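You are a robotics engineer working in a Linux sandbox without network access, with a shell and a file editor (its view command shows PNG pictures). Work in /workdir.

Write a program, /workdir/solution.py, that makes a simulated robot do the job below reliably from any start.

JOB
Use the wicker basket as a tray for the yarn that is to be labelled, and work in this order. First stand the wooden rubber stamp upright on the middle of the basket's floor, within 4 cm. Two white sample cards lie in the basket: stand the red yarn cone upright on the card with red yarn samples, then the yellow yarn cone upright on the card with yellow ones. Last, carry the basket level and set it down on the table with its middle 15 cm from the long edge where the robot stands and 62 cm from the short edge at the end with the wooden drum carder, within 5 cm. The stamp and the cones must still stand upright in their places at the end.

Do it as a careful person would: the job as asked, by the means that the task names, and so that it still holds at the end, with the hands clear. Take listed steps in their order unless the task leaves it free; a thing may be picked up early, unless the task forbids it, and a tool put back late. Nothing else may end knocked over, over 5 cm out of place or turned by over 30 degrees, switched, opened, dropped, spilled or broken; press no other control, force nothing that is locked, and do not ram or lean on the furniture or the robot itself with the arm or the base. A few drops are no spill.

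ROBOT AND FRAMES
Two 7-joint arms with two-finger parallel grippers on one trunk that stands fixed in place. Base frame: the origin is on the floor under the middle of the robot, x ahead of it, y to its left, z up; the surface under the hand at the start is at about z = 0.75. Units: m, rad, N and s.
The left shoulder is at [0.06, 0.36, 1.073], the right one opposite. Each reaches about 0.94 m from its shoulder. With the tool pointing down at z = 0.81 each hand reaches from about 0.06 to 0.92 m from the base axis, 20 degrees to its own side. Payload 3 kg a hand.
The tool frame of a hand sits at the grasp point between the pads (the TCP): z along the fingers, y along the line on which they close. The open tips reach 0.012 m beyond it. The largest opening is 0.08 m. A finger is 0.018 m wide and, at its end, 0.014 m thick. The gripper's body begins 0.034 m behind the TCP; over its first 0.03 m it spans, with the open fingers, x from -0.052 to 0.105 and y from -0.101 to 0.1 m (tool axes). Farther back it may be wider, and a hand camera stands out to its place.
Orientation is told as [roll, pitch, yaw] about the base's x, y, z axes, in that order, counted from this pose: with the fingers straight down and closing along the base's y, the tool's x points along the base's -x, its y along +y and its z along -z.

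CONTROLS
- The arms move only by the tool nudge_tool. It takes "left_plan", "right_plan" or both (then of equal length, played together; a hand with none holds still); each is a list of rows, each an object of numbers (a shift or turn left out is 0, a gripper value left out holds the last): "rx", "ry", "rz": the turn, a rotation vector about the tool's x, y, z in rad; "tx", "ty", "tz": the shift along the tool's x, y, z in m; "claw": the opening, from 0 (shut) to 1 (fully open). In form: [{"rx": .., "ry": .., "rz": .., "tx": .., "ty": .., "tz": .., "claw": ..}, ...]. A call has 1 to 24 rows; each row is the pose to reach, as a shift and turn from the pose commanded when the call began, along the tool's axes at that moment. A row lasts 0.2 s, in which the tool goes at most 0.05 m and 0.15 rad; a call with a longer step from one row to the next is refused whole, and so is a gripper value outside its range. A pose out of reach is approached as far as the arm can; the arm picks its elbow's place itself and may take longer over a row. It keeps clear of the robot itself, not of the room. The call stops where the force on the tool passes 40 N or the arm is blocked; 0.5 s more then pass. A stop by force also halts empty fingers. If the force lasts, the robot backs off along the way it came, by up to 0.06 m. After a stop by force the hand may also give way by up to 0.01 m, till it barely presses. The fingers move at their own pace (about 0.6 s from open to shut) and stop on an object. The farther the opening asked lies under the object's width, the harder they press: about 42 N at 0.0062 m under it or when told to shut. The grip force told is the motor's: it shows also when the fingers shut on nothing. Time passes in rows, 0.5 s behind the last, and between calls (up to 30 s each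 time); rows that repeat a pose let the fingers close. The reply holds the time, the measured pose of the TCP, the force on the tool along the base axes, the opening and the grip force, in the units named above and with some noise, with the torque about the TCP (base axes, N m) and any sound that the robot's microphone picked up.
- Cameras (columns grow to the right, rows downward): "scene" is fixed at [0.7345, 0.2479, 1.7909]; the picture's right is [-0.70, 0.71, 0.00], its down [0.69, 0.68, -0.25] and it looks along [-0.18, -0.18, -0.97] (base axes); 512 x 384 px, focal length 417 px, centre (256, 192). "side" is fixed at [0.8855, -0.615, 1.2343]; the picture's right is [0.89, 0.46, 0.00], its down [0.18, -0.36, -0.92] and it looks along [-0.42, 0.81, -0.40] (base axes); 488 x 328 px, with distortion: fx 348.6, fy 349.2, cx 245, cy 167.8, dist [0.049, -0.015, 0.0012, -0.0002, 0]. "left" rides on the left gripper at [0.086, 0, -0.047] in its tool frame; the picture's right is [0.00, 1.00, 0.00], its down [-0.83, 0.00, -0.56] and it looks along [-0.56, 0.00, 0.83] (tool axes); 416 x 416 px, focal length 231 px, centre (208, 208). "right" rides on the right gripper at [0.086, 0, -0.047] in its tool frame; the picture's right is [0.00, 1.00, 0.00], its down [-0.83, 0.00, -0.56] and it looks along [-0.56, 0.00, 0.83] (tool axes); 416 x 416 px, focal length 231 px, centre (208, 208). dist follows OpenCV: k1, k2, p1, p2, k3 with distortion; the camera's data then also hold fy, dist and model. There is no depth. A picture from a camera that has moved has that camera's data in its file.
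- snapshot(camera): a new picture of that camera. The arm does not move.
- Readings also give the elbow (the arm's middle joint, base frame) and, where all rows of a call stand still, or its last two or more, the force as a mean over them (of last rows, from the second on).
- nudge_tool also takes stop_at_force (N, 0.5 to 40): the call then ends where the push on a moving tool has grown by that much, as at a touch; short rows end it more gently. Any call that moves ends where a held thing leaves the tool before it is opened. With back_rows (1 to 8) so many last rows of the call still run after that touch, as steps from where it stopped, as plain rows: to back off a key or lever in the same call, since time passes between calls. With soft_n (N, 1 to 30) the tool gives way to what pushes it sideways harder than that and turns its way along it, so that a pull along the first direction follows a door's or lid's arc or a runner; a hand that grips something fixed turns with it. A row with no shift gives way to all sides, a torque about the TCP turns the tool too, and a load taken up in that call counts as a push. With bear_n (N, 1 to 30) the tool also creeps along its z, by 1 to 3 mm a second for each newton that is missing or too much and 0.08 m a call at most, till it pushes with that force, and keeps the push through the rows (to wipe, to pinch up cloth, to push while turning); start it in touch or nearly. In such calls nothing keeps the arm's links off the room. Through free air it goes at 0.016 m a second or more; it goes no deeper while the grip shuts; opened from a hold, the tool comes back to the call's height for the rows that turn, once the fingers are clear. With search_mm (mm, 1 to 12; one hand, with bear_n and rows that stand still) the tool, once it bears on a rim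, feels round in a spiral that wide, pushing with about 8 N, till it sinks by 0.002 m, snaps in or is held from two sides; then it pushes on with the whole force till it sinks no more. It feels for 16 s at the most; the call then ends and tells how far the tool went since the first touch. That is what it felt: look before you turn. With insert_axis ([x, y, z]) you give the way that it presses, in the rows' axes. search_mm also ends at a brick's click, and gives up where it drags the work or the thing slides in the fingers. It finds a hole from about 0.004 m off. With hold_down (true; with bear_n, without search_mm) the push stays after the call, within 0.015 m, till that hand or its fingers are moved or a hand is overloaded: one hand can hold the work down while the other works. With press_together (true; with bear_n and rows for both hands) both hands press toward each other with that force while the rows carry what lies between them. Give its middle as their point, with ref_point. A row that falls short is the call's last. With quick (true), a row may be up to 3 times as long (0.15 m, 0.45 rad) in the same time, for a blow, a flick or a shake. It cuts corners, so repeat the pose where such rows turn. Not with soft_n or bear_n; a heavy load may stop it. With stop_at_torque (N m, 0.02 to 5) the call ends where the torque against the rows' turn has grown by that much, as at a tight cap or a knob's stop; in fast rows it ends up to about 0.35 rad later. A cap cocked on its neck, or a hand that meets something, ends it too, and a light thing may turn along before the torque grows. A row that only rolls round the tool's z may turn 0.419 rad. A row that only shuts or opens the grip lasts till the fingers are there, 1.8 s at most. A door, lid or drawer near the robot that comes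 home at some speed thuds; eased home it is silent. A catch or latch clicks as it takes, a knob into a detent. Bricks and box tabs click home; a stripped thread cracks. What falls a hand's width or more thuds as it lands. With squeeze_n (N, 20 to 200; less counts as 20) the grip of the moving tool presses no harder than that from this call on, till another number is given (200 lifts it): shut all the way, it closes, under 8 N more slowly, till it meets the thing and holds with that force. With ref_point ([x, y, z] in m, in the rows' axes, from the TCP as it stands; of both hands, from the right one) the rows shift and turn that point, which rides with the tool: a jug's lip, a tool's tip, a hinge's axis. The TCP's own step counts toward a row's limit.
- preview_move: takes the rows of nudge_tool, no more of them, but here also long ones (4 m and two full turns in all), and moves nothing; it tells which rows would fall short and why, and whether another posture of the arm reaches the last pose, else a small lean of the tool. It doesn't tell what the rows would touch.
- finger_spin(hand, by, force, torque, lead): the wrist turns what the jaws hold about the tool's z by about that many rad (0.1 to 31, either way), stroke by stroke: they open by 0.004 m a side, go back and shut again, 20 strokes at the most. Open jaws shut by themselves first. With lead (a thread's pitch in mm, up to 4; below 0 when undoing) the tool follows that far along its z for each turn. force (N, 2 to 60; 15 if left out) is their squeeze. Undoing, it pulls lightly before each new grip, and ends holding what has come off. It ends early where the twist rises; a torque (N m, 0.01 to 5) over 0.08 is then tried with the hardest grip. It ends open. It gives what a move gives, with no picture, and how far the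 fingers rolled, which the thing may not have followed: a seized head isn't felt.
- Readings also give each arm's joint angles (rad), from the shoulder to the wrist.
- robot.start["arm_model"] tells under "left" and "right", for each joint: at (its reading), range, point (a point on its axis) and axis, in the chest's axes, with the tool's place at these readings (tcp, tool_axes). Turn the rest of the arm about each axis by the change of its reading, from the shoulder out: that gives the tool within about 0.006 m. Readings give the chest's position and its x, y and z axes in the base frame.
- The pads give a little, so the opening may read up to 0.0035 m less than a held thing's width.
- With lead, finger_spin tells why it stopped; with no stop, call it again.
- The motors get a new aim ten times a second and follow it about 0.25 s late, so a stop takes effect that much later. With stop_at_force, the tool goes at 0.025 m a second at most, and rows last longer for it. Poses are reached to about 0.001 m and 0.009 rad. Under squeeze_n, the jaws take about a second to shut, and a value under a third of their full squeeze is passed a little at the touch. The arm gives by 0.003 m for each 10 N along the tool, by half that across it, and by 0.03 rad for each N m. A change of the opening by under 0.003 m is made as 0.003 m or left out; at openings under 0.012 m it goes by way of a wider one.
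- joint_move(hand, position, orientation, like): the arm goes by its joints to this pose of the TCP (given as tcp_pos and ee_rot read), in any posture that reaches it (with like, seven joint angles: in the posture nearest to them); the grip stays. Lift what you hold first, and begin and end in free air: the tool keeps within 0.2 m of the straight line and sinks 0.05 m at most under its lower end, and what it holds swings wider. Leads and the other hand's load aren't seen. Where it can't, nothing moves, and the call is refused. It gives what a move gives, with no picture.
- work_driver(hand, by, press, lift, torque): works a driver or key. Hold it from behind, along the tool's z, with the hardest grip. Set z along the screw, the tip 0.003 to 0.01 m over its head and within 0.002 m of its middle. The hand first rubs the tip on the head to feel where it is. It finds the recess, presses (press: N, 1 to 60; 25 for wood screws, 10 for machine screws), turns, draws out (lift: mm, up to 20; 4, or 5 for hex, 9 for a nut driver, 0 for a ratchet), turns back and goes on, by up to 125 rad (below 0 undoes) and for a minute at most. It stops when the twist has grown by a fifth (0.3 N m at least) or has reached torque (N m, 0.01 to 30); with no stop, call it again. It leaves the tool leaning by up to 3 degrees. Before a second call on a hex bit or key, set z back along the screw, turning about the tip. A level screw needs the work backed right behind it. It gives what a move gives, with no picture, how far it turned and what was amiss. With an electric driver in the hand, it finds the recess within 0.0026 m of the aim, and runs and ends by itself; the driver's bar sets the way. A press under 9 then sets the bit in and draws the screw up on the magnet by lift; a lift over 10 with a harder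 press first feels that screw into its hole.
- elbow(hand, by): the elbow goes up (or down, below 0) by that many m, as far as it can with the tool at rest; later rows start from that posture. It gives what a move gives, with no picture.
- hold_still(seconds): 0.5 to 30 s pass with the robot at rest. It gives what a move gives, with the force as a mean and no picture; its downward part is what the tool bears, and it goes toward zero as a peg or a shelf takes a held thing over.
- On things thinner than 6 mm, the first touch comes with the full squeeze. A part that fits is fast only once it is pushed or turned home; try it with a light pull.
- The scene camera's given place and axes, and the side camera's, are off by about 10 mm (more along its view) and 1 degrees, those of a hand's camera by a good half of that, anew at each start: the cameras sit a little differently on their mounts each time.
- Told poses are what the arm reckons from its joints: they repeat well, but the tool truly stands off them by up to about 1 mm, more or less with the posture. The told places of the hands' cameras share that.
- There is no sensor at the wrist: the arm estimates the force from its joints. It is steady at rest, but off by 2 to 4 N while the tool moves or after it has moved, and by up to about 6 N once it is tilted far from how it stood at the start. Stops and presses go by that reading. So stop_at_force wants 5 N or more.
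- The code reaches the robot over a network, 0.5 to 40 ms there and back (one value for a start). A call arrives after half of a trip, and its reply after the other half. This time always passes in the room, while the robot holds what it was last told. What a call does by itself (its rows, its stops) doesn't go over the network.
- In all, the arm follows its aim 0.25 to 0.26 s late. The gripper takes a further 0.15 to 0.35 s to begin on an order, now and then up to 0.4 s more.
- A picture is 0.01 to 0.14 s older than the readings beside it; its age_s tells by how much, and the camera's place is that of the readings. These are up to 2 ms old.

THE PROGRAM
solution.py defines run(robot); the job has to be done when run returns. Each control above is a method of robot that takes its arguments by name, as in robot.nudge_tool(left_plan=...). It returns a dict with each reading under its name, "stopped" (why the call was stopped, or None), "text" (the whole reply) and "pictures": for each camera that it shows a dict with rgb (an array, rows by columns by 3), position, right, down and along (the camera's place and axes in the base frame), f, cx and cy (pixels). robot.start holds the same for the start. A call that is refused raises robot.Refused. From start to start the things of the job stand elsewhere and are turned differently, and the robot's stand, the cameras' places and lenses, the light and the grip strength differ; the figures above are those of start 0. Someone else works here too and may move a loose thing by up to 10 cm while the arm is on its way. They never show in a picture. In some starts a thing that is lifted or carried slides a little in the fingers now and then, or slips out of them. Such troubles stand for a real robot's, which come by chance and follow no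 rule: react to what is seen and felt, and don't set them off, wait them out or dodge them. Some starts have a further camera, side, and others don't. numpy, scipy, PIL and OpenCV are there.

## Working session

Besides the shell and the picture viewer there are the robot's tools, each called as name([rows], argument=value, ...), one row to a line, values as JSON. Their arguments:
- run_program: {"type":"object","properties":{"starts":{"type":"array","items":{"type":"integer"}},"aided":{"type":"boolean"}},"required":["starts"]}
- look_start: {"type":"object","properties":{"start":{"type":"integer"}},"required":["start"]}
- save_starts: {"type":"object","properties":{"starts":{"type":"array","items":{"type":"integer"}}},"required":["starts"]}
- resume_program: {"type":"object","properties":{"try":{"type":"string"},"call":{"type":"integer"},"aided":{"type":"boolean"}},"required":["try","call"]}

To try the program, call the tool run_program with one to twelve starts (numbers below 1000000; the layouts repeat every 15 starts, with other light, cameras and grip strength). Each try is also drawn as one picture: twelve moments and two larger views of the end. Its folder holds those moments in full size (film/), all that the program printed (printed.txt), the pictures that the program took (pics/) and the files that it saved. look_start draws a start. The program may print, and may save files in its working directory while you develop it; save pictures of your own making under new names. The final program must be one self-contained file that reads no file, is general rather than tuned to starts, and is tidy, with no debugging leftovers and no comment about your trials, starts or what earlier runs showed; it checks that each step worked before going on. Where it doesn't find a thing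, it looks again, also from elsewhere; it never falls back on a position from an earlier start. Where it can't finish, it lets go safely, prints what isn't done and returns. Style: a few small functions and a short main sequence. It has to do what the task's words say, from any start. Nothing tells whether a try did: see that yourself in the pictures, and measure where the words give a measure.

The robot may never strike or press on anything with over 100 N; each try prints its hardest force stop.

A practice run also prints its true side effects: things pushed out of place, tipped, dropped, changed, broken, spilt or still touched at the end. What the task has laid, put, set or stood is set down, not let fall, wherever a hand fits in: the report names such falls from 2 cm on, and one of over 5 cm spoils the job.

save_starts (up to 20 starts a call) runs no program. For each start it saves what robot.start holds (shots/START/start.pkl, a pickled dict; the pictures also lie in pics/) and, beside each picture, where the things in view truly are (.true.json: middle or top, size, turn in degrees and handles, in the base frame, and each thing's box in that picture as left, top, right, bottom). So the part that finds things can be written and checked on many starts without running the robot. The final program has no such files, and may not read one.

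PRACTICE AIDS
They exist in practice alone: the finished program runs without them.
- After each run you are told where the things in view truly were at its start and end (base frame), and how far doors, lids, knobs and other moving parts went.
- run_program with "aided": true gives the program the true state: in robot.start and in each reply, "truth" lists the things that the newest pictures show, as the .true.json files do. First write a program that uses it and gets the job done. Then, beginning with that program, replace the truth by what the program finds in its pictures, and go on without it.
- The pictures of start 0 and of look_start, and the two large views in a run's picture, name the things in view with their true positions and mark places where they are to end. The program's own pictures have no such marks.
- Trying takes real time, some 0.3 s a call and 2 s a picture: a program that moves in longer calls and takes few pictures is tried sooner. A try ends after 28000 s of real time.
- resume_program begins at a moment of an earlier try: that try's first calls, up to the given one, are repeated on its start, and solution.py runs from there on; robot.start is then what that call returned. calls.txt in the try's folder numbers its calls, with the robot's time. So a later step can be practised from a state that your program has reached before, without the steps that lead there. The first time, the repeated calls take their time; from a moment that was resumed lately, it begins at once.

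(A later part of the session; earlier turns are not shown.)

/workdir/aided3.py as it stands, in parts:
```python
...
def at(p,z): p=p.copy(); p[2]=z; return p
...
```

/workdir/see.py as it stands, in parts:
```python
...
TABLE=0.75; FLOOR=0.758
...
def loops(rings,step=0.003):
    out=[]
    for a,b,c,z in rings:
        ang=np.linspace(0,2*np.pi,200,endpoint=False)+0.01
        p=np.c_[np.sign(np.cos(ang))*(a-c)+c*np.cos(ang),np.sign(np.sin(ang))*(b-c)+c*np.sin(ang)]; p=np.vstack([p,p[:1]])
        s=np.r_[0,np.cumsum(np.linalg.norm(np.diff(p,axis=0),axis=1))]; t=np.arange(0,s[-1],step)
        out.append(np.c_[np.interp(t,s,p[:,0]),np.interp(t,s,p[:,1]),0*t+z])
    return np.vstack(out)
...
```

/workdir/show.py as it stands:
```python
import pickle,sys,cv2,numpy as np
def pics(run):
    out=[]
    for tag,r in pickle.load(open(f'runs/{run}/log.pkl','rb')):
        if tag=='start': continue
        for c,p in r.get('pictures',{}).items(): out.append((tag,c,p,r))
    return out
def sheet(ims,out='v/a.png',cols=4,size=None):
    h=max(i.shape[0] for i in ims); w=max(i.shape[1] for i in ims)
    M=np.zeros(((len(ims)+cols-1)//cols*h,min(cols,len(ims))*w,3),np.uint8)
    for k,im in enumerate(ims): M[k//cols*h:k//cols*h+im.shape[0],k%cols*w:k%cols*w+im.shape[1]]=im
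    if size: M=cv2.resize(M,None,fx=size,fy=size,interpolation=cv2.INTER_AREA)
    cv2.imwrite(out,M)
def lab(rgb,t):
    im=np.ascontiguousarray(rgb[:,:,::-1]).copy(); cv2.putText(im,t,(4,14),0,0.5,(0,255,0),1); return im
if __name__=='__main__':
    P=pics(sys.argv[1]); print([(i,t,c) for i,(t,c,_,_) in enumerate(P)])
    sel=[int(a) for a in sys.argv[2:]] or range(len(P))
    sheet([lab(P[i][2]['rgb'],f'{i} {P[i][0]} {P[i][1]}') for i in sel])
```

```bash
cd /workdir && cat base1.py && cat aided2.py
```

```text
import numpy as np, cv2, pickle, time, itertools
from scipy.spatial.transform import Rotation as Rot
TABLE=0.75; FLOOR=0.758; RIM=0.88
DOWN = np.diag([-1.0, 1.0, -1.0])
SIDE={'left':1,'right':-1}
def axes(pose):
    return Rot.from_euler('ZYX', np.asarray(pose)[...,3:]*[1,-1,1]).as_matrix() @ DOWN
def wrap(a): return (a+np.pi)%(2*np.pi)-np.pi
class R:
    def __init__(s, robot):
        s.robot = robot; s.now = robot.start; s.log=[]; s.yaw={'left':0,'right':0}; s.T={}; s.loud=False
        s.note(robot.start,'start')
    def note(s,r,tag):
        for t in r.get('truth',[]): s.T[t['name']]=t
        s.log.append((tag,r))
    def pose(s, h):
        ro,pi,ya=s.now[h+'_ee_rot']
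        return np.r_[s.now[h+'_tcp_pos'], s.yaw[h]+wrap(ya-s.yaw[h]), -pi, ro]
    def move(s, goals, claw=None, step=0.045, **kw):
        for _ in range(4):
            st={h:s.pose(h) for h in goals}
            n=max(int(np.ceil(max(np.linalg.norm((g-st[h])[:3])/step,np.abs((g-st[h])[3:]).sum()/0.14,1))) for h,g in goals.items())
            plans={}
            for h,g in goals.items():
                r0=axes(st[h]); rows=[]
                for k in range(1,min(n,24)+1):
                    p=st[h]+(g-st[h])*k/n
                    w=Rot.from_matrix(r0.T@axes(p)).as_rotvec()
                    row=dict(zip(('tx','ty','tz','rx','ry','rz'),map(float,np.r_[r0.T@(p-st[h])[:3],w])))
                    if claw is not None: row['claw']=claw
                    rows.append(row)
                    if k>=20 and abs(p[3]-st[h][3])>2.6: break
                plans[h+'_plan']=rows; s.yaw[h]=p[3]
            m=min(len(v) for v in plans.values())
            plans={k:v[:m] for k,v in plans.items()}
            s.now=s.robot.nudge_tool(**plans,**kw); s.note(s.now,'move')
            if s.loud: print('  mv',s.now['clock'],(s.now['stopped'] or '')[:90],[(h[0],s.pose(h).round(3).tolist(),s.now[h+'_contact_force'],s.now[h+'_opening']) for h in goals], [ (k,v) for k,v in s.now.items() if 'sound' in k or 'hear' in k or 'short' in k])
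            if m==n or s.now['stopped']: break
        return s.now
    def snap(s,cam,tag):
        r=s.robot.snapshot(camera=cam); r['state']=s.now; s.note(r,tag); return r
    def xy(s,n): return np.array(s.T[n]['centre'][:2])
    def tell(s,n): t=s.T[n]; print('   T',n,t['centre'],t['yaw'],t['tilt'])
def box(x,y,z):
    return np.array(list(itertools.product(*[np.linspace(a,b,int((b-a)/0.015)+2) for a,b in (x,y,z)])))
HAND=np.vstack([box((-.032,.032),(-.103,.103),(-.12,-.034)),box((-.054,-.03),(-.02,.02),(-.08,-.034)),box((.03,.106),(-.02,.02),(-.07,-.03)),box((-.01,.01),(.04,.06),(-.034,.012)),box((-.01,.01),(-.06,-.04),(-.034,.012))])
def wrist(h,pose):
    sh=np.array([0.06,0.36*SIDE[h],1.073]); z=axes(pose)[:,2]
    p=pose[:3]-0.207*z; d=p-sh; u=d-(d@z)*z; u/=np.linalg.norm(u)
    return p-0.088*u, sh
def reach(h,pose):
    w,sh=wrist(h,pose); return np.linalg.norm(w-sh)
def room(pts,cones,basket):
    c=pts[:,2]-TABLE
    for xy,foot in cones:
        z=pts[:,2]-foot
        c=np.minimum(c,np.maximum(np.linalg.norm(pts[:,:2]-xy,axis=1)-np.interp(z,[0.02,0.13],[0.037,0.02]),z-0.15))
    q=np.abs((pts[:,:2]-basket[:2])@np.array([[np.cos(basket[2]),-np.sin(basket[2])],[np.sin(basket[2]),np.cos(basket[2])]]))-[0.18,0.125]
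    sd=q.max(axis=1); inner=np.interp(pts[:,2],[FLOOR,RIM],[0.035,0.015])
    return np.minimum(c,np.maximum(np.maximum(sd,-sd-inner),pts[:,2]-RIM))
def best(h,pt,top,lean,cones,basket):
    sh=np.array([0.06,0.36*SIDE[h]]); rad=np.arctan2(*(pt[:2]-sh)[::-1]); out=(np.inf,None)
    for rel in np.radians(np.arange(-190,101,10))*SIDE[h]:
        pose=np.r_[pt,rad+rel,lean,0]; up=pose.copy(); up[2]=top
        far=max(reach(h,pose),reach(h,up))
        if far>0.708: continue
        w,s3=wrist(h,pose)
        arm=np.array([pose[:3]-0.14*axes(pose)[:,2],pose[:3]-0.2*axes(pose)[:,2],w,w+(s3-w)*0.15,w+(s3-w)*0.3])
        c=min(room(pose[:3]+HAND@axes(pose).T,cones,basket).min(),room(arm,cones,basket).min()-0.06)
        if c<0.008: continue
        cost=abs(rel)*0.15+max(0,0.03-c)*60+max(0,far-0.69)*30
        if cost<out[0]: out=(cost,pose)
    return out
def leg(a,b,top,cones,basket):
    out=(np.inf,)
    for h in SIDE:
        for lean in np.radians([0,10,-10,20,-20,30,-30]):
            c1,p1=best(h,a,top,lean,cones,basket)
            if p1 is None: continue
            c2,p2=best(h,b,top,lean,cones,basket)
            if p2 is None: continue
            c=c1+c2+abs(lean)*1.5
            if c<out[0]: out=(c,h,p1,p2)
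    return out
GRIP={'rubber stamp':0.066,'red yarn cone':0.124,'yellow yarn cone':0.143}
PARK={'left':np.array([0.45,0.6,1.15,0,0,0]),'right':np.array([0.45,-0.55,1.15,0,0,0])}
def at(p,z): p=p.copy(); p[2]=z; return p
def world(r,name):
    cones=[(r.xy(n),r.T[n]['foot_top_z'][0]) for n in GRIP if n!=name and 'cone' in n]
    return cones,np.r_[r.xy('wicker basket'),np.radians(r.T['wicker basket']['yaw'])]
def transfer(r,name,h,p1,p2,top):
    other='left' if h=='right' else 'right'
    r.move({h:at(r.pose(h),max(top,r.pose(h)[2])),other:PARK[other]})
    r.move({h:at(p1,top+0.0)},claw=1)
    r.snap(h,'over '+name); r.tell(name)
    if np.linalg.norm(r.xy(name)-p1[:2])>0.01: print('MOVED'); return False
    r.move({h:at(p1,p1[2]+0.06)})
    r.snap(h,'near '+name); r.tell(name)
    if np.linalg.norm(r.xy(name)-p1[:2])>0.01: print('MOVED'); r.move({h:at(p1,top)}); return False
    r.move({h:p1},stop_at_force=10)
    r.snap(h,'at '+name)
    r.move({h:r.pose(h)},claw=0,squeeze_n=40); r.tell(name)
    r.move({h:at(p1,top)},step=0.03); r.tell(name)
    r.snap(h,'held '+name)
    r.move({h:at(p2,top)},step=0.035); r.tell(name)
    r.snap(h,'carried '+name)
    if r.now[h+'_opening']<0.01:
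        print('LOST'); r.snap('scene','lost'); r.move({h:at(p2,top)},claw=1); r.tell(name); return False
    r.move({h:at(p2,p2[2]+0.025)},step=0.03); r.tell(name)
    r.move({h:at(p2,p2[2]-0.01)},stop_at_force=6); r.tell(name)
    r.move({h:r.pose(h)},claw=0.8); r.tell(name)
    r.move({h:at(r.pose(h),top)},step=0.03); r.tell(name)
    r.snap(h,'set '+name)
    return True
def put(r,name,target):
    for _ in range(5):
        if r.T[name]['tilt']>20: print('FALLEN'); return False
        cones,basket=world(r,name); g=GRIP[name]; top=0.93+g
        a=np.r_[r.xy(name),r.T[name]['foot_top_z'][0]+g]; b=np.r_[r.xy(target),FLOOR+g]
        L=leg(a,b,top,cones,basket); final=True
        if L[0]==np.inf:
            final=False; edge=r.T['pine table front strip']['top'][0]-0.13 if 'pine table front strip' in r.T else 0.49
            bestc=np.inf
            for x in edge+np.array([0.05,0.1,0.15,0.2]):
                for y in np.arange(-0.3,0.15,0.04):
                    m=np.array([x,y,TABLE+g])
                    others=[(r.xy(n),TABLE) for n in GRIP if n!=name]
                    if room(np.array([[x,y,0.87]]),others,basket)[0]<0.06 or np.linalg.norm(m[:2]-basket[:2])<0.18: continue
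                    A=leg(a,m,top,cones,basket)
                    if A[0]>=bestc: continue
                    B=leg(m,b,top,cones,basket)
                    if A[0]+B[0]<bestc: bestc=A[0]+B[0]; L=A
        print('PLAN',name,final,L)
        if L[0]==np.inf: return False
        if transfer(r,name,*L[1:],top) and final: return True
def carry(r,goal):
    bk=np.r_[r.xy('wicker basket'),wrap(2*np.radians(r.T['wicker basket']['yaw']-90))/2]
    def grips(b,z,lean):
        return {h:np.r_[b[:2]+s*0.170*np.array([-np.sin(b[2]),np.cos(b[2])]),z,b[2],lean[h],-s*0.33] for h,s in SIDE.items()}
    end=np.r_[goal,0]; lean={}
    for h in SIDE:
        for l in np.radians([0,10,20,30,40]):
            lean[h]=l
            if max(reach(h,grips(b,z,dict.fromkeys(SIDE,l))[h]) for b in (bk,end) for z in (0.865,0.95))<0.695: break
    print('lean',lean)
    r.move({h:at(r.pose(h),1.1) for h in SIDE})
    r.move(grips(bk,1.03,lean),claw=0.5)
    r.move(grips(bk,0.93,lean))
    for h in SIDE: r.snap(h,'near rim')
    r.tell('wicker basket')
    if np.linalg.norm(r.xy('wicker basket')-bk[:2])>0.01:
        print('MOVED'); return carry(r,goal)
    r.move(grips(bk,0.866,lean),stop_at_force=10)
    for h in SIDE: r.snap(h,'at rim')
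    r.move({h:r.pose(h) for h in SIDE},claw=0,squeeze_n=200)
    for n in ['wicker basket']+list(GRIP): r.tell(n)
    r.move(grips(bk,0.90,lean),step=0.01)
    r.snap('side','lifted') if 'side' in r.robot.start['pictures'] else None
    for n in ['wicker basket']+list(GRIP): r.tell(n)
    for f in (1/3,2/3,1):
        r.move(grips(bk+(end-bk)*f,0.90,lean),step=0.02)
        r.tell('wicker basket')
    r.snap('scene','carried')
    r.move(grips(end,0.855,lean),stop_at_force=12)
    r.move({h:r.pose(h) for h in SIDE},claw=0.5)
    r.move({h:at(r.pose(h),1.05) for h in SIDE},step=0.02)
    for n in ['wicker basket']+list(GRIP): r.tell(n)
    r.move({'left':np.array([end[0]-0.1,end[1]+0.05,1.2,0,-0.2,0]),'right':PARK['right']})
    r.snap('left','end')
import numpy as np, cv2, pickle, time, itertools
from scipy.spatial.transform import Rotation as Rot
TABLE=0.75; FLOOR=0.758; RIM=0.88
DOWN = np.diag([-1.0, 1.0, -1.0])
SIDE={'left':1,'right':-1}
def axes(pose):
    return Rot.from_euler('ZYX', np.asarray(pose)[...,3:]*[1,-1,1]).as_matrix() @ DOWN
def wrap(a): return (a+np.pi)%(2*np.pi)-np.pi
class R:
    def __init__(s, robot):
        s.robot = robot; s.now = robot.start; s.log=[]; s.yaw={'left':0,'right':0}; s.T={}; s.loud=False
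        s.note(robot.start,'start')
    def note(s,r,tag):
        for t in r.get('truth',[]): s.T[t['name']]=t
        s.log.append((tag,r))
    def pose(s, h):
        ro,pi,ya=s.now[h+'_ee_rot']
        return np.r_[s.now[h+'_tcp_pos'], s.yaw[h]+wrap(ya-s.yaw[h]), -pi, ro]
    def move(s, goals, claw=None, step=0.045, **kw):
        for _ in range(4):
            st={h:s.pose(h) for h in goals}
            n=max(int(np.ceil(max(np.linalg.norm((g-st[h])[:3])/step,np.abs((g-st[h])[3:]).sum()/0.14,1))) for h,g in goals.items())
            plans={}
            for h,g in goals.items():
                r0=axes(st[h]); rows=[]
                for k in range(1,min(n,24)+1):
                    p=st[h]+(g-st[h])*k/n
                    w=Rot.from_matrix(r0.T@axes(p)).as_rotvec()
                    row=dict(zip(('tx','ty','tz','rx','ry','rz'),map(float,np.r_[r0.T@(p-st[h])[:3],w])))
                    if claw is not None: row['claw']=claw
                    rows.append(row)
                    if k>=20 and abs(p[3]-st[h][3])>2.6: break
                plans[h+'_plan']=rows; s.yaw[h]=p[3]
            m=min(len(v) for v in plans.values())
            plans={k:v[:m] for k,v in plans.items()}
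            s.now=s.robot.nudge_tool(**plans,**kw); s.note(s.now,'move')
            if s.loud: print('  mv',s.now['clock'],(s.now['stopped'] or '')[:90],[(h[0],s.pose(h).round(3).tolist(),s.now[h+'_contact_force'],s.now[h+'_opening']) for h in goals], [ (k,v) for k,v in s.now.items() if 'sound' in k or 'hear' in k or 'short' in k])
            if m==n or s.now['stopped']: break
        return s.now
    def snap(s,cam,tag):
        r=s.robot.snapshot(camera=cam); r['state']=s.now; s.note(r,tag); return r
    def xy(s,n): return np.array(s.T[n]['centre'][:2])
    def tell(s,n): t=s.T[n]; print('   T',n,t['centre'],t['yaw'],t['tilt'])
def box(x,y,z):
    return np.array(list(itertools.product(*[np.linspace(a,b,int((b-a)/0.015)+2) for a,b in (x,y,z)])))
HAND=np.vstack([box((-.032,.032),(-.103,.103),(-.12,-.034)),box((-.054,-.03),(-.02,.02),(-.08,-.034)),box((.03,.106),(-.02,.02),(-.07,-.03)),box((-.01,.01),(.04,.06),(-.034,.012)),box((-.01,.01),(-.06,-.04),(-.034,.012))])
def wrist(h,pose):
    sh=np.array([0.06,0.36*SIDE[h],1.073]); z=axes(pose)[:,2]
    p=pose[:3]-0.207*z; d=p-sh; u=d-(d@z)*z; u/=np.linalg.norm(u)
    return p-0.088*u, sh
def reach(h,pose):
    w,sh=wrist(h,pose); return np.linalg.norm(w-sh)
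def room(pts,cones,basket):
    c=pts[:,2]-TABLE
    for xy,foot in cones:
        z=pts[:,2]-foot
        c=np.minimum(c,np.maximum(np.linalg.norm(pts[:,:2]-xy,axis=1)-np.interp(z,[0.02,0.13],[0.037,0.02]),z-0.15))
    q=np.abs((pts[:,:2]-basket[:2])@np.array([[np.cos(basket[2]),-np.sin(basket[2])],[np.sin(basket[2]),np.cos(basket[2])]]))-[0.18,0.125]
    sd=q.max(axis=1); inner=np.interp(pts[:,2],[FLOOR,RIM],[0.035,0.015])
    return np.minimum(c,np.maximum(np.maximum(sd,-sd-inner),pts[:,2]-RIM))
def best(h,pt,top,lean,cones,basket):
    sh=np.array([0.06,0.36*SIDE[h]]); rad=np.arctan2(*(pt[:2]-sh)[::-1]); out=(np.inf,None)
    for rel in np.radians(np.arange(-190,101,10))*SIDE[h]:
        pose=np.r_[pt,rad+rel,lean,0]; up=pose.copy(); up[2]=top
        far=max(reach(h,pose),reach(h,up))
        if far>0.708: continue
        w,s3=wrist(h,pose)
        arm=np.array([pose[:3]-0.14*axes(pose)[:,2],pose[:3]-0.2*axes(pose)[:,2],w,w+(s3-w)*0.15,w+(s3-w)*0.3])
        c=min(room(pose[:3]+HAND@axes(pose).T,cones,basket).min(),room(arm,cones,basket).min()-0.06)
        if c<0.008: continue
        cost=abs(rel)*0.15+max(0,0.03-c)*60+max(0,far-0.69)*30
        if cost<out[0]: out=(cost,pose)
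    return out
def leg(a,b,top,cones,basket):
    out=(np.inf,)
    for h in SIDE:
        for lean in np.radians([0,10,-10,20,-20,30,-30]):
            c1,p1=best(h,a,top,lean,cones,basket)
            if p1 is None: continue
            c2,p2=best(h,b,top,lean,cones,basket)
            if p2 is None: continue
            c=c1+c2+abs(lean)*1.5
            if c<out[0]: out=(c,h,p1,p2)
    return out
GRIP={'rubber stamp':0.066,'red yarn cone':0.124,'yellow yarn cone':0.143}
PARK={'left':np.array([0.45,0.6,1.15,0,0,0]),'right':np.array([0.45,-0.55,1.15,0,0,0])}
def at(p,z): p=p.copy(); p[2]=z; return p
def world(r,name):
    cones=[(r.xy(n),r.T[n]['foot_top_z'][0]) for n in GRIP if n!=name and 'cone' in n]
    return cones,np.r_[r.xy('wicker basket'),np.radians(r.T['wicker basket']['yaw'])]
def transfer(r,name,h,p1,p2,top):
    other='left' if h=='right' else 'right'
    r.move({h:at(r.pose(h),max(top,r.pose(h)[2])),other:PARK[other]})
    r.move({h:at(p1,top+0.0)},claw=1)
    r.snap(h,'over '+name); r.tell(name)
    if np.linalg.norm(r.xy(name)-p1[:2])>0.01: print('MOVED'); return False
    r.move({h:at(p1,p1[2]+0.06)})
    r.snap(h,'near '+name); r.tell(name)
    if np.linalg.norm(r.xy(name)-p1[:2])>0.01: print('MOVED'); r.move({h:at(p1,top)}); return False
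    r.move({h:p1},stop_at_force=10)
    r.snap(h,'at '+name)
    r.move({h:r.pose(h)},claw=0,squeeze_n=40); r.tell(name)
    r.move({h:at(p1,top)}); r.tell(name)
    if not r.now['stopped']: r.move({h:at(p2,top)}); r.tell(name)
    if r.now['stopped']:
        print('LOST'); r.move({h:at(r.pose(h),top)},claw=1); r.tell(name); return False
    r.move({h:at(p2,p2[2]+0.02)}); r.tell(name)
    if r.now['stopped']: print('LOST low'); r.move({h:r.pose(h)},claw=1); r.move({h:at(p2,top)}); return False
    r.move({h:at(p2,p2[2]-0.01)},stop_at_force=6); r.tell(name)
    r.move({h:r.pose(h)},claw=0.8); r.tell(name)
    r.move({h:at(r.pose(h),top)},step=0.03); r.tell(name)
    r.snap(h,'set '+name)
    return True
def put(r,name,target):
    for _ in range(5):
        if r.T[name]['tilt']>20: print('FALLEN'); return False
        cones,basket=world(r,name); g=GRIP[name]; top=0.93+g
        a=np.r_[r.xy(name),r.T[name]['foot_top_z'][0]+g]; b=np.r_[r.xy(target),FLOOR+g]
        L=leg(a,b,top,cones,basket); final=True
        if L[0]==np.inf:
            final=False; edge=r.T['pine table front strip']['top'][0]-0.13 if 'pine table front strip' in r.T else 0.49
            bestc=np.inf
            for x in edge+np.array([0.05,0.1,0.15,0.2]):
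                for y in np.arange(-0.3,0.15,0.04):
                    m=np.array([x,y,TABLE+g])
                    others=[(r.xy(n),TABLE) for n in GRIP if n!=name]
                    if room(np.array([[x,y,0.87]]),others,basket)[0]<0.06 or np.linalg.norm(m[:2]-basket[:2])<0.18: continue
                    A=leg(a,m,top,cones,basket)
                    if A[0]>=bestc: continue
                    B=leg(m,b,top,cones,basket)
                    if A[0]+B[0]<bestc: bestc=A[0]+B[0]; L=A
        print('PLAN',name,final,L)
        if L[0]==np.inf: return False
        if transfer(r,name,*L[1:],top) and final: return True
def carry(r,goal):
    bk=np.r_[r.xy('wicker basket'),wrap(2*np.radians(r.T['wicker basket']['yaw']-90))/2]
    def grips(b,z,lean):
        return {h:np.r_[b[:2]+s*0.168*np.array([-np.sin(b[2]),np.cos(b[2])]),z,b[2],lean[h],-s*0.38] for h,s in SIDE.items()}
    end=np.r_[goal,0]; lean={}
    for h in SIDE:
        for l in np.radians([0,10,20,30,40]):
            lean[h]=l
            if max(reach(h,grips(b,z,dict.fromkeys(SIDE,l))[h]) for b in (bk,end) for z in (0.865,0.95))<0.695: break
    print('lean',lean)
    r.move({h:at(r.pose(h),1.1) for h in SIDE})
    r.move(grips(bk,1.03,lean),claw=0.5)
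    r.move(grips(bk,0.93,lean))
    for h in SIDE: r.snap(h,'near rim')
    r.tell('wicker basket')
    if np.linalg.norm(r.xy('wicker basket')-bk[:2])>0.01:
        print('MOVED'); return carry(r,goal)
    r.move(grips(bk,0.858,lean),stop_at_force=10)
    for h in SIDE: r.snap(h,'at rim')
    r.move({h:r.pose(h) for h in SIDE},claw=0,squeeze_n=200)
    for n in ['wicker basket']+list(GRIP): r.tell(n)
    r.move(grips(bk,0.89,lean),step=0.01)
    r.snap('side','lifted') if 'side' in r.robot.start['pictures'] else None
    for n in ['wicker basket']+list(GRIP): r.tell(n)
    for f in (1/3,2/3,1):
        r.move(grips(bk+(end-bk)*f,0.89,lean),step=0.02)
        r.tell('wicker basket')
    r.snap('scene','carried')
    r.move(grips(end,0.848,lean),stop_at_force=12)
    r.move({h:r.pose(h) for h in SIDE},claw=0.5)
    r.move({h:at(r.pose(h),1.05) for h in SIDE},step=0.02)
    for n in ['wicker basket']+list(GRIP): r.tell(n)
    r.move({'left':np.array([end[0]-0.1,end[1]+0.05,1.2,0,-0.2,0]),'right':PARK['right']})
    r.snap('left','end')
import sys
GRIP={'rubber stamp':0.048,'red yarn cone':0.122,'yellow yarn cone':0.122}
OFFS=[(0.04,0),(0,0.04),(-0.04,0),(0,-0.04),(0,0)]
def scan(r,spots,z,tag,lean=-0.2):
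    for dx,dy in OFFS:
        r.move({h:np.array([s[0]+dx,s[1]+dy,z,0,lean,0]) for h,s in spots.items()},claw=1)
        for h in spots: r.snap(h,tag)
def wide(r,tag):
    r.move({h:at(r.pose(h),1.13) for h in SIDE})
    scan(r,{'left':(0.63,0.3),'right':(0.63,-0.17)},1.13,tag)
def run(robot):
    r=R(robot); sys.stdout=open('out.txt','w',buffering=1)
    try:
        r.move({'right':np.array([0.52,-0.65,1.17,0,-0.3,0])})
        r.snap('right','corner')
        wide(r,'wide')
        for name,t in (('rubber stamp','wicker basket'),('red yarn cone','red yarn sample card'),('yellow yarn cone','yellow yarn sample card')):
            if not put(r,name,t):
                wide(r,'fallen'); return
        r.move({'right':PARK['right'],'left':at(r.pose('left'),1.1)})
        scan(r,{'left':r.xy('wicker basket')},1.05,'filled')
        top=r.T['pine table front strip']['top'] if 'pine table front strip' in r.T else [0.62,0.1]
        r.loud=True
        carry(r,np.array(top[:2])+[0.02,-0.33])
    finally:
        pickle.dump(r.log,open('log.pkl','wb'))
```

```bash
cd /workdir && ls cache runs && python3 - <<'E'
import pickle,numpy as np
S=pickle.load(open('cache/'+sorted(__import__('os').listdir('cache'))[4],'rb'))
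for s in S: print(s['run'],s['tag'],s['cam'],len(s['views']),s['err'].round(4),len(s.get('pts',[])))
for k,v in S[1]['truth'].items(): print(k,v)
print({k:(v if k!='rgb' else v.shape) for k,v in S[1]['views'][0].items()})
E
nproc; free -g
```

```text
cache:
008_start0.pkl
008_start10.pkl
008_start3.pkl
009_start11.pkl
009_start12.pkl
009_start13.pkl
009_start14.pkl
009_start15.pkl
009_start2.pkl
009_start4.pkl
009_start5.pkl
009_start6.pkl
009_start7.pkl
009_start8.pkl
009_start9.pkl

runs:
002_start13
003_start1
004_start1
004_start10
005_start1
005_start10
005_start3
006_start1
006_start10
006_start16
006_start25
007_start1
007_start17
007_start26
007_start34
007_start42
008_start0
008_start10
008_start3
009_start11
009_start12
009_start13
009_start14
009_start15
009_start2
009_start4
009_start5
009_start6
009_start7
009_start8
009_start9
009_start12 corner right 1 [ 0.0046 -0.0002  0.0135] 0
009_start12 wide left 5 [-0.0019  0.0042  0.0135] 102375
009_start12 wide right 5 [ 0.0046 -0.0002  0.0135] 106834
009_start12 close rubber stamp right 5 [ 0.0046 -0.0002  0.0135] 118983
009_start12 close rubber stamp left 5 [-0.0019  0.0042  0.0135] 89338
009_start12 close red yarn cone left 5 [-0.0019  0.0042  0.0135] 104034
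009_start12 filled left 5 [-0.0019  0.0042  0.0135] 93275
009_start12 fallen left 5 [-0.0019  0.0042  0.0135] 99867
009_start12 fallen right 5 [ 0.0046 -0.0002  0.0135] 110236
rubber stamp {'name': 'rubber stamp', 'centre': [0.727, -0.18, 0.789], 'size': [0.062, 0.032, 0.078], 'yaw': -4.0, 'tilt': 0, 'foot_top_z': [0.75, 0.828]}
wicker basket {'name': 'wicker basket', 'centre': [0.656, 0.383, 0.815], 'size': [0.36, 0.25, 0.13], 'yaw': 96.0, 'tilt': 0, 'foot_top_z': [0.75, 0.88]}
red yarn cone {'name': 'red yarn cone', 'centre': [0.759, 0.062, 0.825], 'size': [0.069, 0.069, 0.15], 'yaw': -74.0, 'tilt': 0, 'foot_top_z': [0.75, 0.9]}
red yarn sample card {'name': 'red yarn sample card', 'centre': [0.645, 0.477, 0.759], 'size': [0.127, 0.076, 0.002], 'yaw': 6.0, 'tilt': 0, 'foot_top_z': [0.758, 0.76]}
yellow yarn cone {'name': 'yellow yarn cone', 'centre': [0.645, -0.012, 0.825], 'size': [0.073, 0.073, 0.15], 'yaw': 31.0, 'tilt': 0, 'foot_top_z': [0.75, 0.9]}
yellow yarn sample card {'name': 'yellow yarn sample card', 'centre': [0.667, 0.289, 0.759], 'size': [0.127, 0.076, 0.002], 'yaw': 6.0, 'tilt': 0, 'foot_top_z': [0.758, 0.76]}
pine table front strip {'name': 'pine table front strip', 'top': [0.67, 0.1, 0.75], 'size': [1.2, 0.22], 'yaw': -90.0}
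wide shed stick {'name': 'wide shed stick', 'centre': [0.845, -0.285, 0.754], 'size': [0.3, 0.05, 0.008], 'yaw': -90.0, 'tilt': 0, 'foot_top_z': [0.75, 0.758]}
{'position': array([0.5946, 0.2997, 1.1924]), 'right': array([ 0.001 ,  1.    , -0.0018]), 'down': array([ 9.216e-01, -2.000e-04,  3.881e-01]), 'along': array([ 0.3881, -0.0021, -0.9216]), 'f': 230.6, 'cx': 208.0, 'cy': 208.0, 'age_s': 0.087, 'rgb': (416, 416, 3)}
2
               total        used        free      shared  buff/cache   available
Mem:               3           0           2           0           1           3
Swap:              0           0           0
```

View /workdir/start0/pics/000_scene.png

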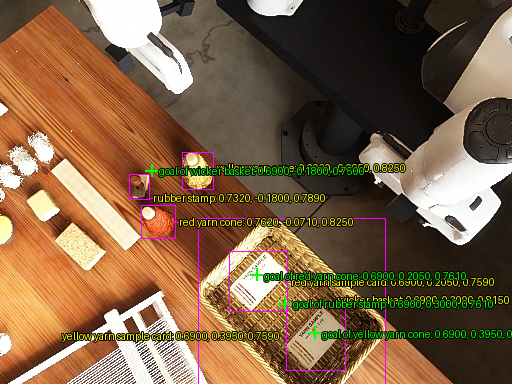

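```bash
cd /workdir && sed -n '/^import sys/,$p' aided3.py && cat > t_hm.py <<'E'
import pickle,glob,sys,cv2,numpy as np
from show import sheet
def hm(pts,rgb,c=0.003,x0=0.42,x1=1.0,y0=-0.55,y1=0.7):
    i=((x1-pts[:,0])/c).astype(int); j=((y1-pts[:,1])/c).astype(int)
    H,W=int((x1-x0)/c),int((y1-y0)/c); ok=(i>=0)&(i<H)&(j>=0)&(j<W)
    o=np.argsort(pts[ok,2]); h=np.full((H,W),np.nan); col=np.zeros((H,W,3),np.uint8)
    h[i[ok][o],j[ok][o]]=pts[ok,2][o]; col[i[ok][o],j[ok][o]]=rgb[ok][o]
    v=cv2.applyColorMap(np.clip((np.nan_to_num(h)-0.74)/0.18*255,0,255).astype(np.uint8),cv2.COLORMAP_TURBO); v[np.isnan(h)]=0
    return v,col[:,:,::-1]
if __name__=='__main__':
    ims=[]
    for run in sys.argv[2:]:
        S=[s for s in pickle.load(open(f'cache/{run}.pkl','rb')) if s['tag']==sys.argv[1]]
        ims+=hm(np.vstack([s['pts'] for s in S]),np.vstack([s['rgb'] for s in S]))
    sheet(ims,cols=2,size=1.6)
E
python3 t_hm.py fallen 009_start12 009_start4 009_start8 009_start13
```

```text
import sys
GRIP={'rubber stamp':0.048,'red yarn cone':0.122,'yellow yarn cone':0.122}
OFFS=[(0.04,0),(0,0.04),(-0.04,0),(0,-0.04),(0,0)]
def scan(r,spots,z,tag,lean=-0.2):
    for dx,dy in OFFS:
        r.move({h:np.array([s[0]+dx,s[1]+dy,z,0,lean,0]) for h,s in spots.items()},claw=1)
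        for h in spots: r.snap(h,tag)
def wide(r,tag):
    r.move({h:at(r.pose(h),1.13) for h in SIDE})
    scan(r,{'left':(0.63,0.3),'right':(0.63,-0.17)},1.13,tag)

def spill(r,name,where,rng):
    cones,basket=world(r,name); g=GRIP[name]
    a=np.r_[r.xy(name),r.T[name]['foot_top_z'][0]+g]
    L=leg(a,np.r_[where,0.9+g],0.9+g,cones,basket)
    if L[0]==np.inf: return
    _,h,p1,p2=L
    r.move({h:at(r.pose(h),1.06),('left' if h=='right' else 'right'):PARK['left' if h=='right' else 'right']})
    r.move({h:at(p1,1.03)},claw=1); r.move({h:p1},step=0.03); r.move({h:r.pose(h)},claw=0)
    r.move({h:at(p1,1.05)})
    if not r.now['stopped']: r.move({h:at(p2,1.045)})
    r.move({h:r.pose(h)},claw=1); r.move({h:at(r.pose(h),1.1)}); r.tell(name)
def run(robot):
    r=R(robot); sys.stdout=open('out.txt','w',buffering=1)
    rng=np.random.default_rng(int(robot.start['left_tcp_pos'][0]*1e4))
    try:
        r.move({'right':np.array([0.55,-0.65,1.15,0,-0.2,0])})
        r.snap('right','corner')
        wide(r,'wide')
        for name,t in (('rubber stamp','wicker basket'),('red yarn cone','red yarn sample card')):
            if not put(r,name,t): break
        r.move({'right':PARK['right'],'left':at(r.pose('left'),1.1)})
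        scan(r,{'left':r.xy('wicker basket')-[0.02,0]},1.05,'filled')
        b=r.xy('wicker basket')
        spill(r,'yellow yarn cone',b+[rng.uniform(-0.03,0.06),rng.choice([-0.195,-0.15,0.015])],rng)
        wide(r,'fallen')
        for n in GRIP: r.tell(n)
    finally:
        pickle.dump(r.log,open('log.pkl','wb'))
```

View /workdir/v/a.png

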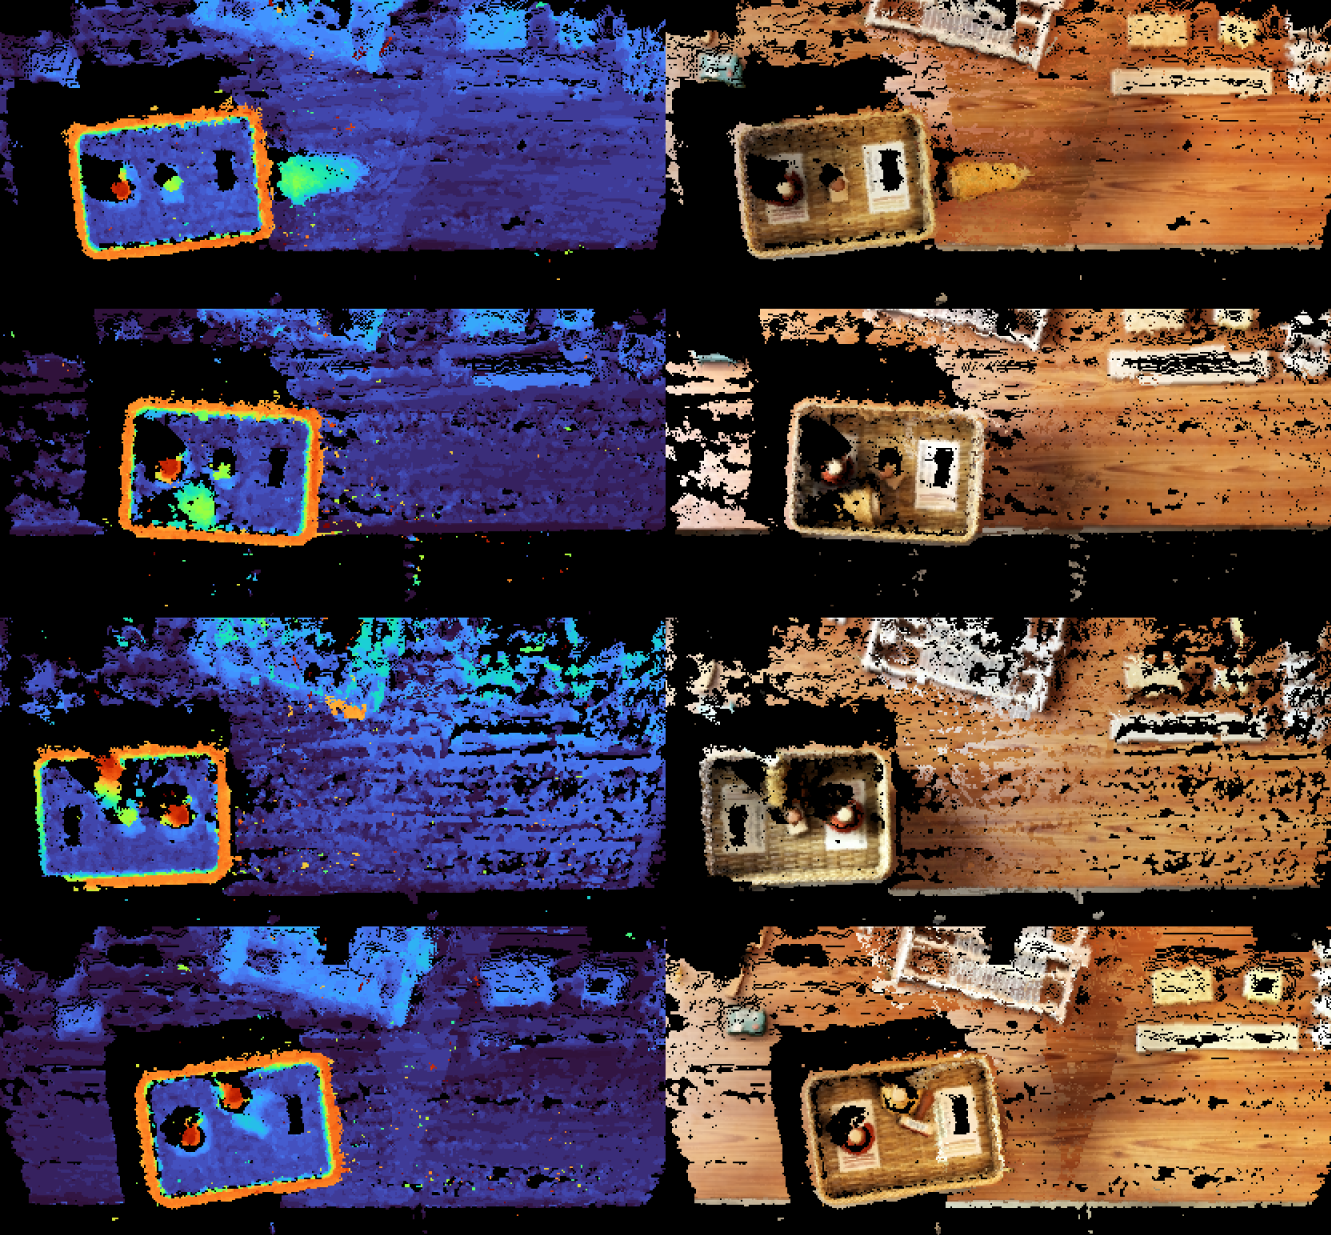

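```bash
cd /workdir && cat > find.py <<'E'
from see import *
CELL=0.003; CORNER=np.array([0.2,-0.9]); SHAPE=(350,620)
def cells(xy):
    ij=np.clip(((xy-CORNER)/CELL).astype(int),0,np.array(SHAPE)-1)
    return ij[...,0],ij[...,1]
def relief(pts):
    h=np.full(SHAPE,np.nan); np.fmax.at(h,cells(pts[:,:2]),pts[:,2]); return h
def skin(pts):
    order=np.argsort(-pts[:,2])
    return pts[order[np.unique(np.round(pts[order,:2]/0.005),axis=0,return_index=True)[1]]]
def turn(yaw,tilt=0): return Rotation.from_euler('ZY',[yaw,tilt]).as_matrix()
def scores(h,spots,shape):
    gap=h[cells(spots[:,None]+shape[:,:2])]-shape[:,2]
    w=(shape[:,2]-TABLE)**2
    return np.nan_to_num(np.exp(-(gap/0.015)**2)-0.5*(gap<-0.03))@w/w.sum()
RIMLINE=loops([(.118,.173,.025,.88)],0.008)
def grid(c,r,step):
    a=np.arange(-r,r+1e-6,step); return c+np.stack(np.meshgrid(a,a),-1).reshape(-1,2)
E
cat > t_cal.py <<'E'
from find import *
import pickle,glob
np.set_printoptions(suppress=True,linewidth=160,precision=1)
for f in sorted(glob.glob('cache/*.pkl')):
    print(f)
    for s in pickle.load(open(f,'rb')):
        if 'pts' not in s or s['tag']=='fallen': continue
        P=s['pts']; out=[]
        cam=s['views'][-1]['position']
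        for n in('rubber stamp','red yarn cone','yellow yarn cone'):
            t=s['truth'][n]; top=np.r_[t['centre'][:2],t['foot_top_z'][1]]
            if s['tag'].startswith('close') and n not in s['tag']: continue
            q=P[(np.linalg.norm(P[:,:2]-top[:2],axis=1)<0.03)&(np.abs(P[:,2]-top[2]+0.003)<0.014)]
            if len(q)>30: out.append(f"{n[:3]} {(q.mean(0)-top)*1000}")
        print('  ',s['tag'][:9],s['cam'][0],s['err']*1000,out)
E
python3 t_cal.py
```

```text
cache/008_start0.pkl
   wide l [-10.3   2.8   3. ] []
   wide r [ 2.7  6.4 -2.7] ['rub [ 0.8 -5.9 -8.2]', 'red [ 3.7  0.9 -8.3]', 'yel [-2.7 -6.  -9.6]']
   filled l [-10.3   2.8   3. ] ['rub [ 2.6  1.4 -9.5]', 'red [-1.5  1.6 -7.8]', 'yel [-2.2 -1.2 -3.8]']
cache/008_start10.pkl
   wide l [0.2 1.7 1.3] []
   wide r [-4.9  1.6 -5.7] ['rub [ 2.3  1.3 -9.7]', 'red [-0.6 -0.1 -4.3]', 'yel [-5.  -3.  -6.9]']
   filled l [0.2 1.7 1.3] ['rub [ 0.  -0.6 -7.1]', 'red [ 0.1 -1.  -3.5]', 'yel [-1.8  0.3 -4.6]']
cache/008_start3.pkl
   wide l [  3.7  -3.5 -11. ] ['red [  6.   -0.4 -10.6]']
   wide r [ 2.3 -0.7  4.5] ['rub [ 1.3  2.9 -9.4]', 'red [-1.2  2.9 -7.2]', 'yel [-0.9 -4.1 -7.3]']
   filled l [  3.7  -3.5 -11. ] ['rub [-0.5  0.7 -9.2]', 'red [-0.  -0.4 -7.4]', 'yel [ 0.4  0.7 -7.1]']
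cache/009_start11.pkl
   wide l [ 3.5  1.8 -4.5] []
   wide r [-3.6 -1.6  5.6] ['rub [ 4.6 -3.1 -7.8]', 'red [ 7.1  1.1 -4.3]', 'yel [ 2.7  0.9 -7.4]']
   close rub r [-3.6 -1.6  5.6] ['rub [ 1.7 -0.6 -6.4]']
   close rub l [ 3.5  1.8 -4.5] ['rub [ 1.4 -1.4 -6.3]']
   close red l [ 3.5  1.8 -4.5] ['red [-2.5  0.2 -5.1]']
   filled l [ 3.5  1.8 -4.5] ['rub [ 3.2  1.2 -7.7]', 'red [-0.9  1.4 -2.3]']
cache/009_start12.pkl
   wide l [-1.9  4.2 13.5] ['red [ 1.5 -3.3 -3.6]']
   wide r [ 4.6 -0.2 13.5] ['rub [ 2.  -3.6 -2.9]', 'red [ 1.6 -1.8 -2.6]', 'yel [ 5.   0.7 -6.4]']
   close rub r [ 4.6 -0.2 13.5] ['rub [ 3.6  1.3 -6.8]']
   close rub l [-1.9  4.2 13.5] ['rub [ 0.2 -3.  -9.7]']
   close red l [-1.9  4.2 13.5] ['red [ 0.5 -2.1 -5.8]']
   filled l [-1.9  4.2 13.5] ['rub [-3.5 -5.3 -3.6]', 'red [-1.9 -1.7 -4.4]']
cache/009_start13.pkl
   wide l [-2.4  3.6  2.4] []
   wide r [-0.2 -2.   1.3] ['rub [ -4.3  -5.6 -12.6]', 'red [-2.6  5.  -9.1]', 'yel [-4.1 -0.4 -7.2]']
   close rub l [-2.4  3.6  2.4] ['rub [-2.6  2.  -6.6]']
   close red l [-2.4  3.6  2.4] ['red [-0.   1.5 -6.5]']
   filled l [-2.4  3.6  2.4] ['rub [-0.6 -1.7 -7.1]', 'red [-0.8  1.1 -4.7]']
cache/009_start14.pkl
   wide l [ 2.9 -3.7 -7.7] ['red [  2.1   1.1 -11.2]']
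   wide r [-2.   2.8  8. ] ['rub [ 2.9 -4.  -5.8]', 'red [ 0.4  1.2 -5.8]', 'yel [-0.7  0.9 -6.8]']
   close rub r [-2.   2.8  8. ] ['rub [-2.8 -0.5 -5.7]']
   close rub l [ 2.9 -3.7 -7.7] ['rub [  4.5  -3.6 -10.5]']
   close red l [ 2.9 -3.7 -7.7] ['red [ 0.9  4.3 -8.4]']
   filled l [ 2.9 -3.7 -7.7] ['rub [  8.3   0.2 -10.8]', 'red [ 2.9  2.5 -8. ]']
cache/009_start15.pkl
   wide l [-1.7 -3.9  3. ] []
   wide r [-0.9 -1.2 -0.3] ['rub [-0.5 -3.7 -7.1]', 'red [ 2.   1.2 -7.3]', 'yel [-1.3 -3.5 -8.7]']
   close rub r [-0.9 -1.2 -0.3] ['rub [ 0.5  1.3 -5.8]']
   close rub l [-1.7 -3.9  3. ] ['rub [ 0.3 -0.3 -6.3]']
   close red l [-1.7 -3.9  3. ] ['red [-0.7 -0.2 -5.2]']
   close red l [-1.7 -3.9  3. ] ['red [-1.8 -0.2 -5.8]']
   filled l [-1.7 -3.9  3. ] ['rub [-0.4  0.6 -8.3]', 'red [ 0.5  2.  -7.9]']
cache/009_start2.pkl
   wide l [ 0.4 -1.2  8. ] []
   wide r [-1.9 -8.2  5.6] ['rub [ 2.8 -6.6 -4.9]', 'red [ 6.3  0.7 -7.2]', 'yel [ 1.1 -3.9 -6.6]']
   close rub r [-1.9 -8.2  5.6] ['rub [ 2.2 -2.8 -7.3]']
   close rub l [ 0.4 -1.2  8. ] ['rub [-1.5 -1.6 -7.7]']
   close red l [ 0.4 -1.2  8. ] ['red [-0.4  0.1 -6.9]']
   close red l [ 0.4 -1.2  8. ] ['red [-1.  -3.  -5.7]']
   filled l [ 0.4 -1.2  8. ] ['rub [-1.6 -3.6 -9.4]', 'red [ 0.8  0.1 -5.3]']
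cache/009_start4.pkl
   wide l [-2.2  5.9  3. ] []
   wide r [ 2.4 -3.6  8. ] ['rub [ 4.2  1.5 -7.6]', 'red [ 2.4  0.9 -6.1]', 'yel [ 4.2  2.2 -7.8]']
   close rub r [ 2.4 -3.6  8. ] ['rub [ 2.7  0.5 -7.4]']
   close rub l [-2.2  5.9  3. ] ['rub [ 2.   5.5 -5.9]']
   close red l [-2.2  5.9  3. ] ['red [ 1.3  2.  -6.5]']
   filled l [-2.2  5.9  3. ] ['rub [-0.6 -1.5 -9.1]', 'red [-2.1  0.3 -6.7]']
cache/009_start5.pkl
   wide l [ 1.5 -0.6  3.5] []
   wide r [ 1.7 -1.4  6.1] ['rub [-1.4 -3.  -5.7]', 'red [ 2.3  1.1 -8.2]', 'yel [-4.6 -4.4 -5.4]']
   close rub r [ 1.7 -1.4  6.1] ['rub [ 1.7  3.1 -7.6]']
   close red r [ 1.7 -1.4  6.1] ['red [-0.8 -1.2 -4.6]']
   filled l [ 1.5 -0.6  3.5] ['rub [-1.9  0.8 -7.1]', 'red [-0.8 -0.8 -4.6]']
cache/009_start6.pkl
   wide l [ 3.4  2.4 -0.9] ['red [  6.3   3.9 -11.6]']
   wide r [ 1.3 -3.8  0.8] ['rub [ 2.   7.7 -9.2]', 'red [-1.9  2.4 -5.4]', 'yel [ 1.4  4.9 -6.6]']
   close rub l [ 3.4  2.4 -0.9] ['rub [ 1.3 -0.7 -7.1]']
   close red l [ 3.4  2.4 -0.9] ['red [ 2.4  2.  -5.7]']
   filled l [ 3.4  2.4 -0.9] ['rub [ 0.7  3.1 -8.4]', 'red [ 1.1 -0.2 -5.7]']
cache/009_start7.pkl
   wide l [-3.3  2.7  6.1] []
   wide r [ 6.7 -3.7 -7.7] ['rub [ 0.1  0.2 -7.7]', 'red [-3.3  5.2 -7.9]', 'yel [ 1.4  4.9 -7.3]']
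   close rub r [ 6.7 -3.7 -7.7] ['rub [ 2.   2.4 -7.3]']
   close rub l [-3.3  2.7  6.1] ['rub [ 1.4  0.1 -8.1]']
   close red l [-3.3  2.7  6.1] ['red [ 2.6  2.8 -6.7]']
   filled l [-3.3  2.7  6.1] ['rub [ 2.2  2.5 -9.6]', 'red [ 0.4  1.4 -6.5]']
cache/009_start8.pkl
   wide l [2.3 5.  4.5] []
   wide r [-0.2 -1.2  7.5] ['rub [ 2.8 -3.2 -9.4]', 'red [ 3.3  3.2 -6.2]', 'yel [ 2.8 -3.7 -8.6]']
   close rub l [2.3 5.  4.5] ['rub [ 0.3  3.5 -7.1]']
   close red l [2.3 5.  4.5] ['red [ 0.7  1.5 -5.6]']
   filled l [2.3 5.  4.5] ['rub [-2.8 -0.  -7. ]', 'red [ 0.5  2.4 -6.4]']
cache/009_start9.pkl
   wide l [-1.5 -3.3  3.5] []
   wide r [-4.1  0.7  3.5] ['rub [-5.   0.7 -7.6]', 'red [-1.3  2.4 -8.1]', 'yel [-3.1 -2.9 -6.6]']
   close rub r [-4.1  0.7  3.5] ['rub [ 1.3  2.6 -7.8]']
   close rub l [-1.5 -3.3  3.5] ['rub [-1.4  0.3 -5. ]']
   close red r [-4.1  0.7  3.5] ['red [-1.9  1.6 -5.2]']
   filled l [-1.5 -3.3  3.5] ['rub [-2.  -0.5 -6.7]', 'red [ 2.1  3.2 -4.8]']
```

```bash
cd /workdir && cat > t_cor.py <<'E'
import pickle,glob,numpy as np
from show import *
ims=[]
for f in sorted(glob.glob('cache/*.pkl')):
    S=pickle.load(open(f,'rb')); s=S[0]; T=S[2]['truth']
    fr=T['pine table front strip']['top'][0]-0.13
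    print(f,round(fr,2),'basket',round(T['wicker basket']['centre'][0]-fr,3),T['wicker basket']['centre'][1],T['wicker basket']['yaw'],[ (round(T[n]['centre'][0]-fr,2),T[n]['centre'][1]) for n in('rubber stamp','red yarn cone','yellow yarn cone')], 'redcard',round(T['red yarn sample card']['centre'][1]-T['wicker basket']['centre'][1],3))
    ims.append(lab(s['views'][0]['rgb'],f[6:]))
sheet(ims,cols=5,size=0.7)
E
python3 t_cor.py
```

```text
cache/008_start0.pkl 0.54 basket 0.15 0.3 -90.0 [(0.19, -0.18), (0.22, -0.071), (0.07, -0.095)] redcard -0.095
cache/008_start10.pkl 0.59 basket 0.181 0.302 95.0 [(0.13, -0.265), (0.18, -0.046), (0.05, -0.15)] redcard 0.095
cache/008_start3.pkl 0.49 basket 0.12 0.367 100.0 [(0.17, -0.179), (0.18, 0.016), (0.06, -0.076)] redcard 0.094
cache/009_start11.pkl 0.54 basket 0.139 0.304 91.0 [(0.07, -0.332), (0.19, -0.102), (0.04, -0.19)] redcard 0.095
cache/009_start12.pkl 0.54 basket 0.116 0.383 96.0 [(0.19, -0.18), (0.22, 0.062), (0.1, -0.012)] redcard 0.094
cache/009_start13.pkl 0.49 basket 0.13 0.251 98.0 [(0.11, -0.248), (0.18, -0.076), (0.06, -0.059)] redcard 0.094
cache/009_start14.pkl 0.54 basket 0.146 0.289 -94.0 [(0.15, -0.245), (0.19, 0.0), (0.08, -0.15)] redcard -0.095
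cache/009_start15.pkl 0.54 basket 0.15 0.3 -90.0 [(0.19, -0.18), (0.22, -0.071), (0.07, -0.095)] redcard -0.095
cache/009_start2.pkl 0.54 basket 0.178 0.304 -85.0 [(0.16, -0.354), (0.2, -0.111), (0.05, -0.231)] redcard -0.095
cache/009_start4.pkl 0.59 basket 0.106 0.285 87.0 [(0.18, -0.217), (0.22, -0.061), (0.09, -0.089)] redcard 0.095
cache/009_start5.pkl 0.54 basket 0.153 0.109 100.0 [(0.17, -0.282), (0.2, -0.167), (0.08, -0.194)] redcard 0.094
cache/009_start6.pkl 0.49 basket 0.112 0.307 87.0 [(0.16, -0.157), (0.24, -0.011), (0.13, -0.036)] redcard 0.095
cache/009_start7.pkl 0.49 basket 0.146 0.3 -94.0 [(0.22, -0.134), (0.24, -0.033), (0.11, -0.006)] redcard -0.095
cache/009_start8.pkl 0.49 basket 0.138 0.457 -88.0 [(0.1, -0.171), (0.22, -0.055), (0.06, -0.07)] redcard -0.095
cache/009_start9.pkl 0.54 basket 0.15 0.2 -90.0 [(0.09, -0.253), (0.24, -0.092), (0.05, -0.09)] redcard -0.095
```

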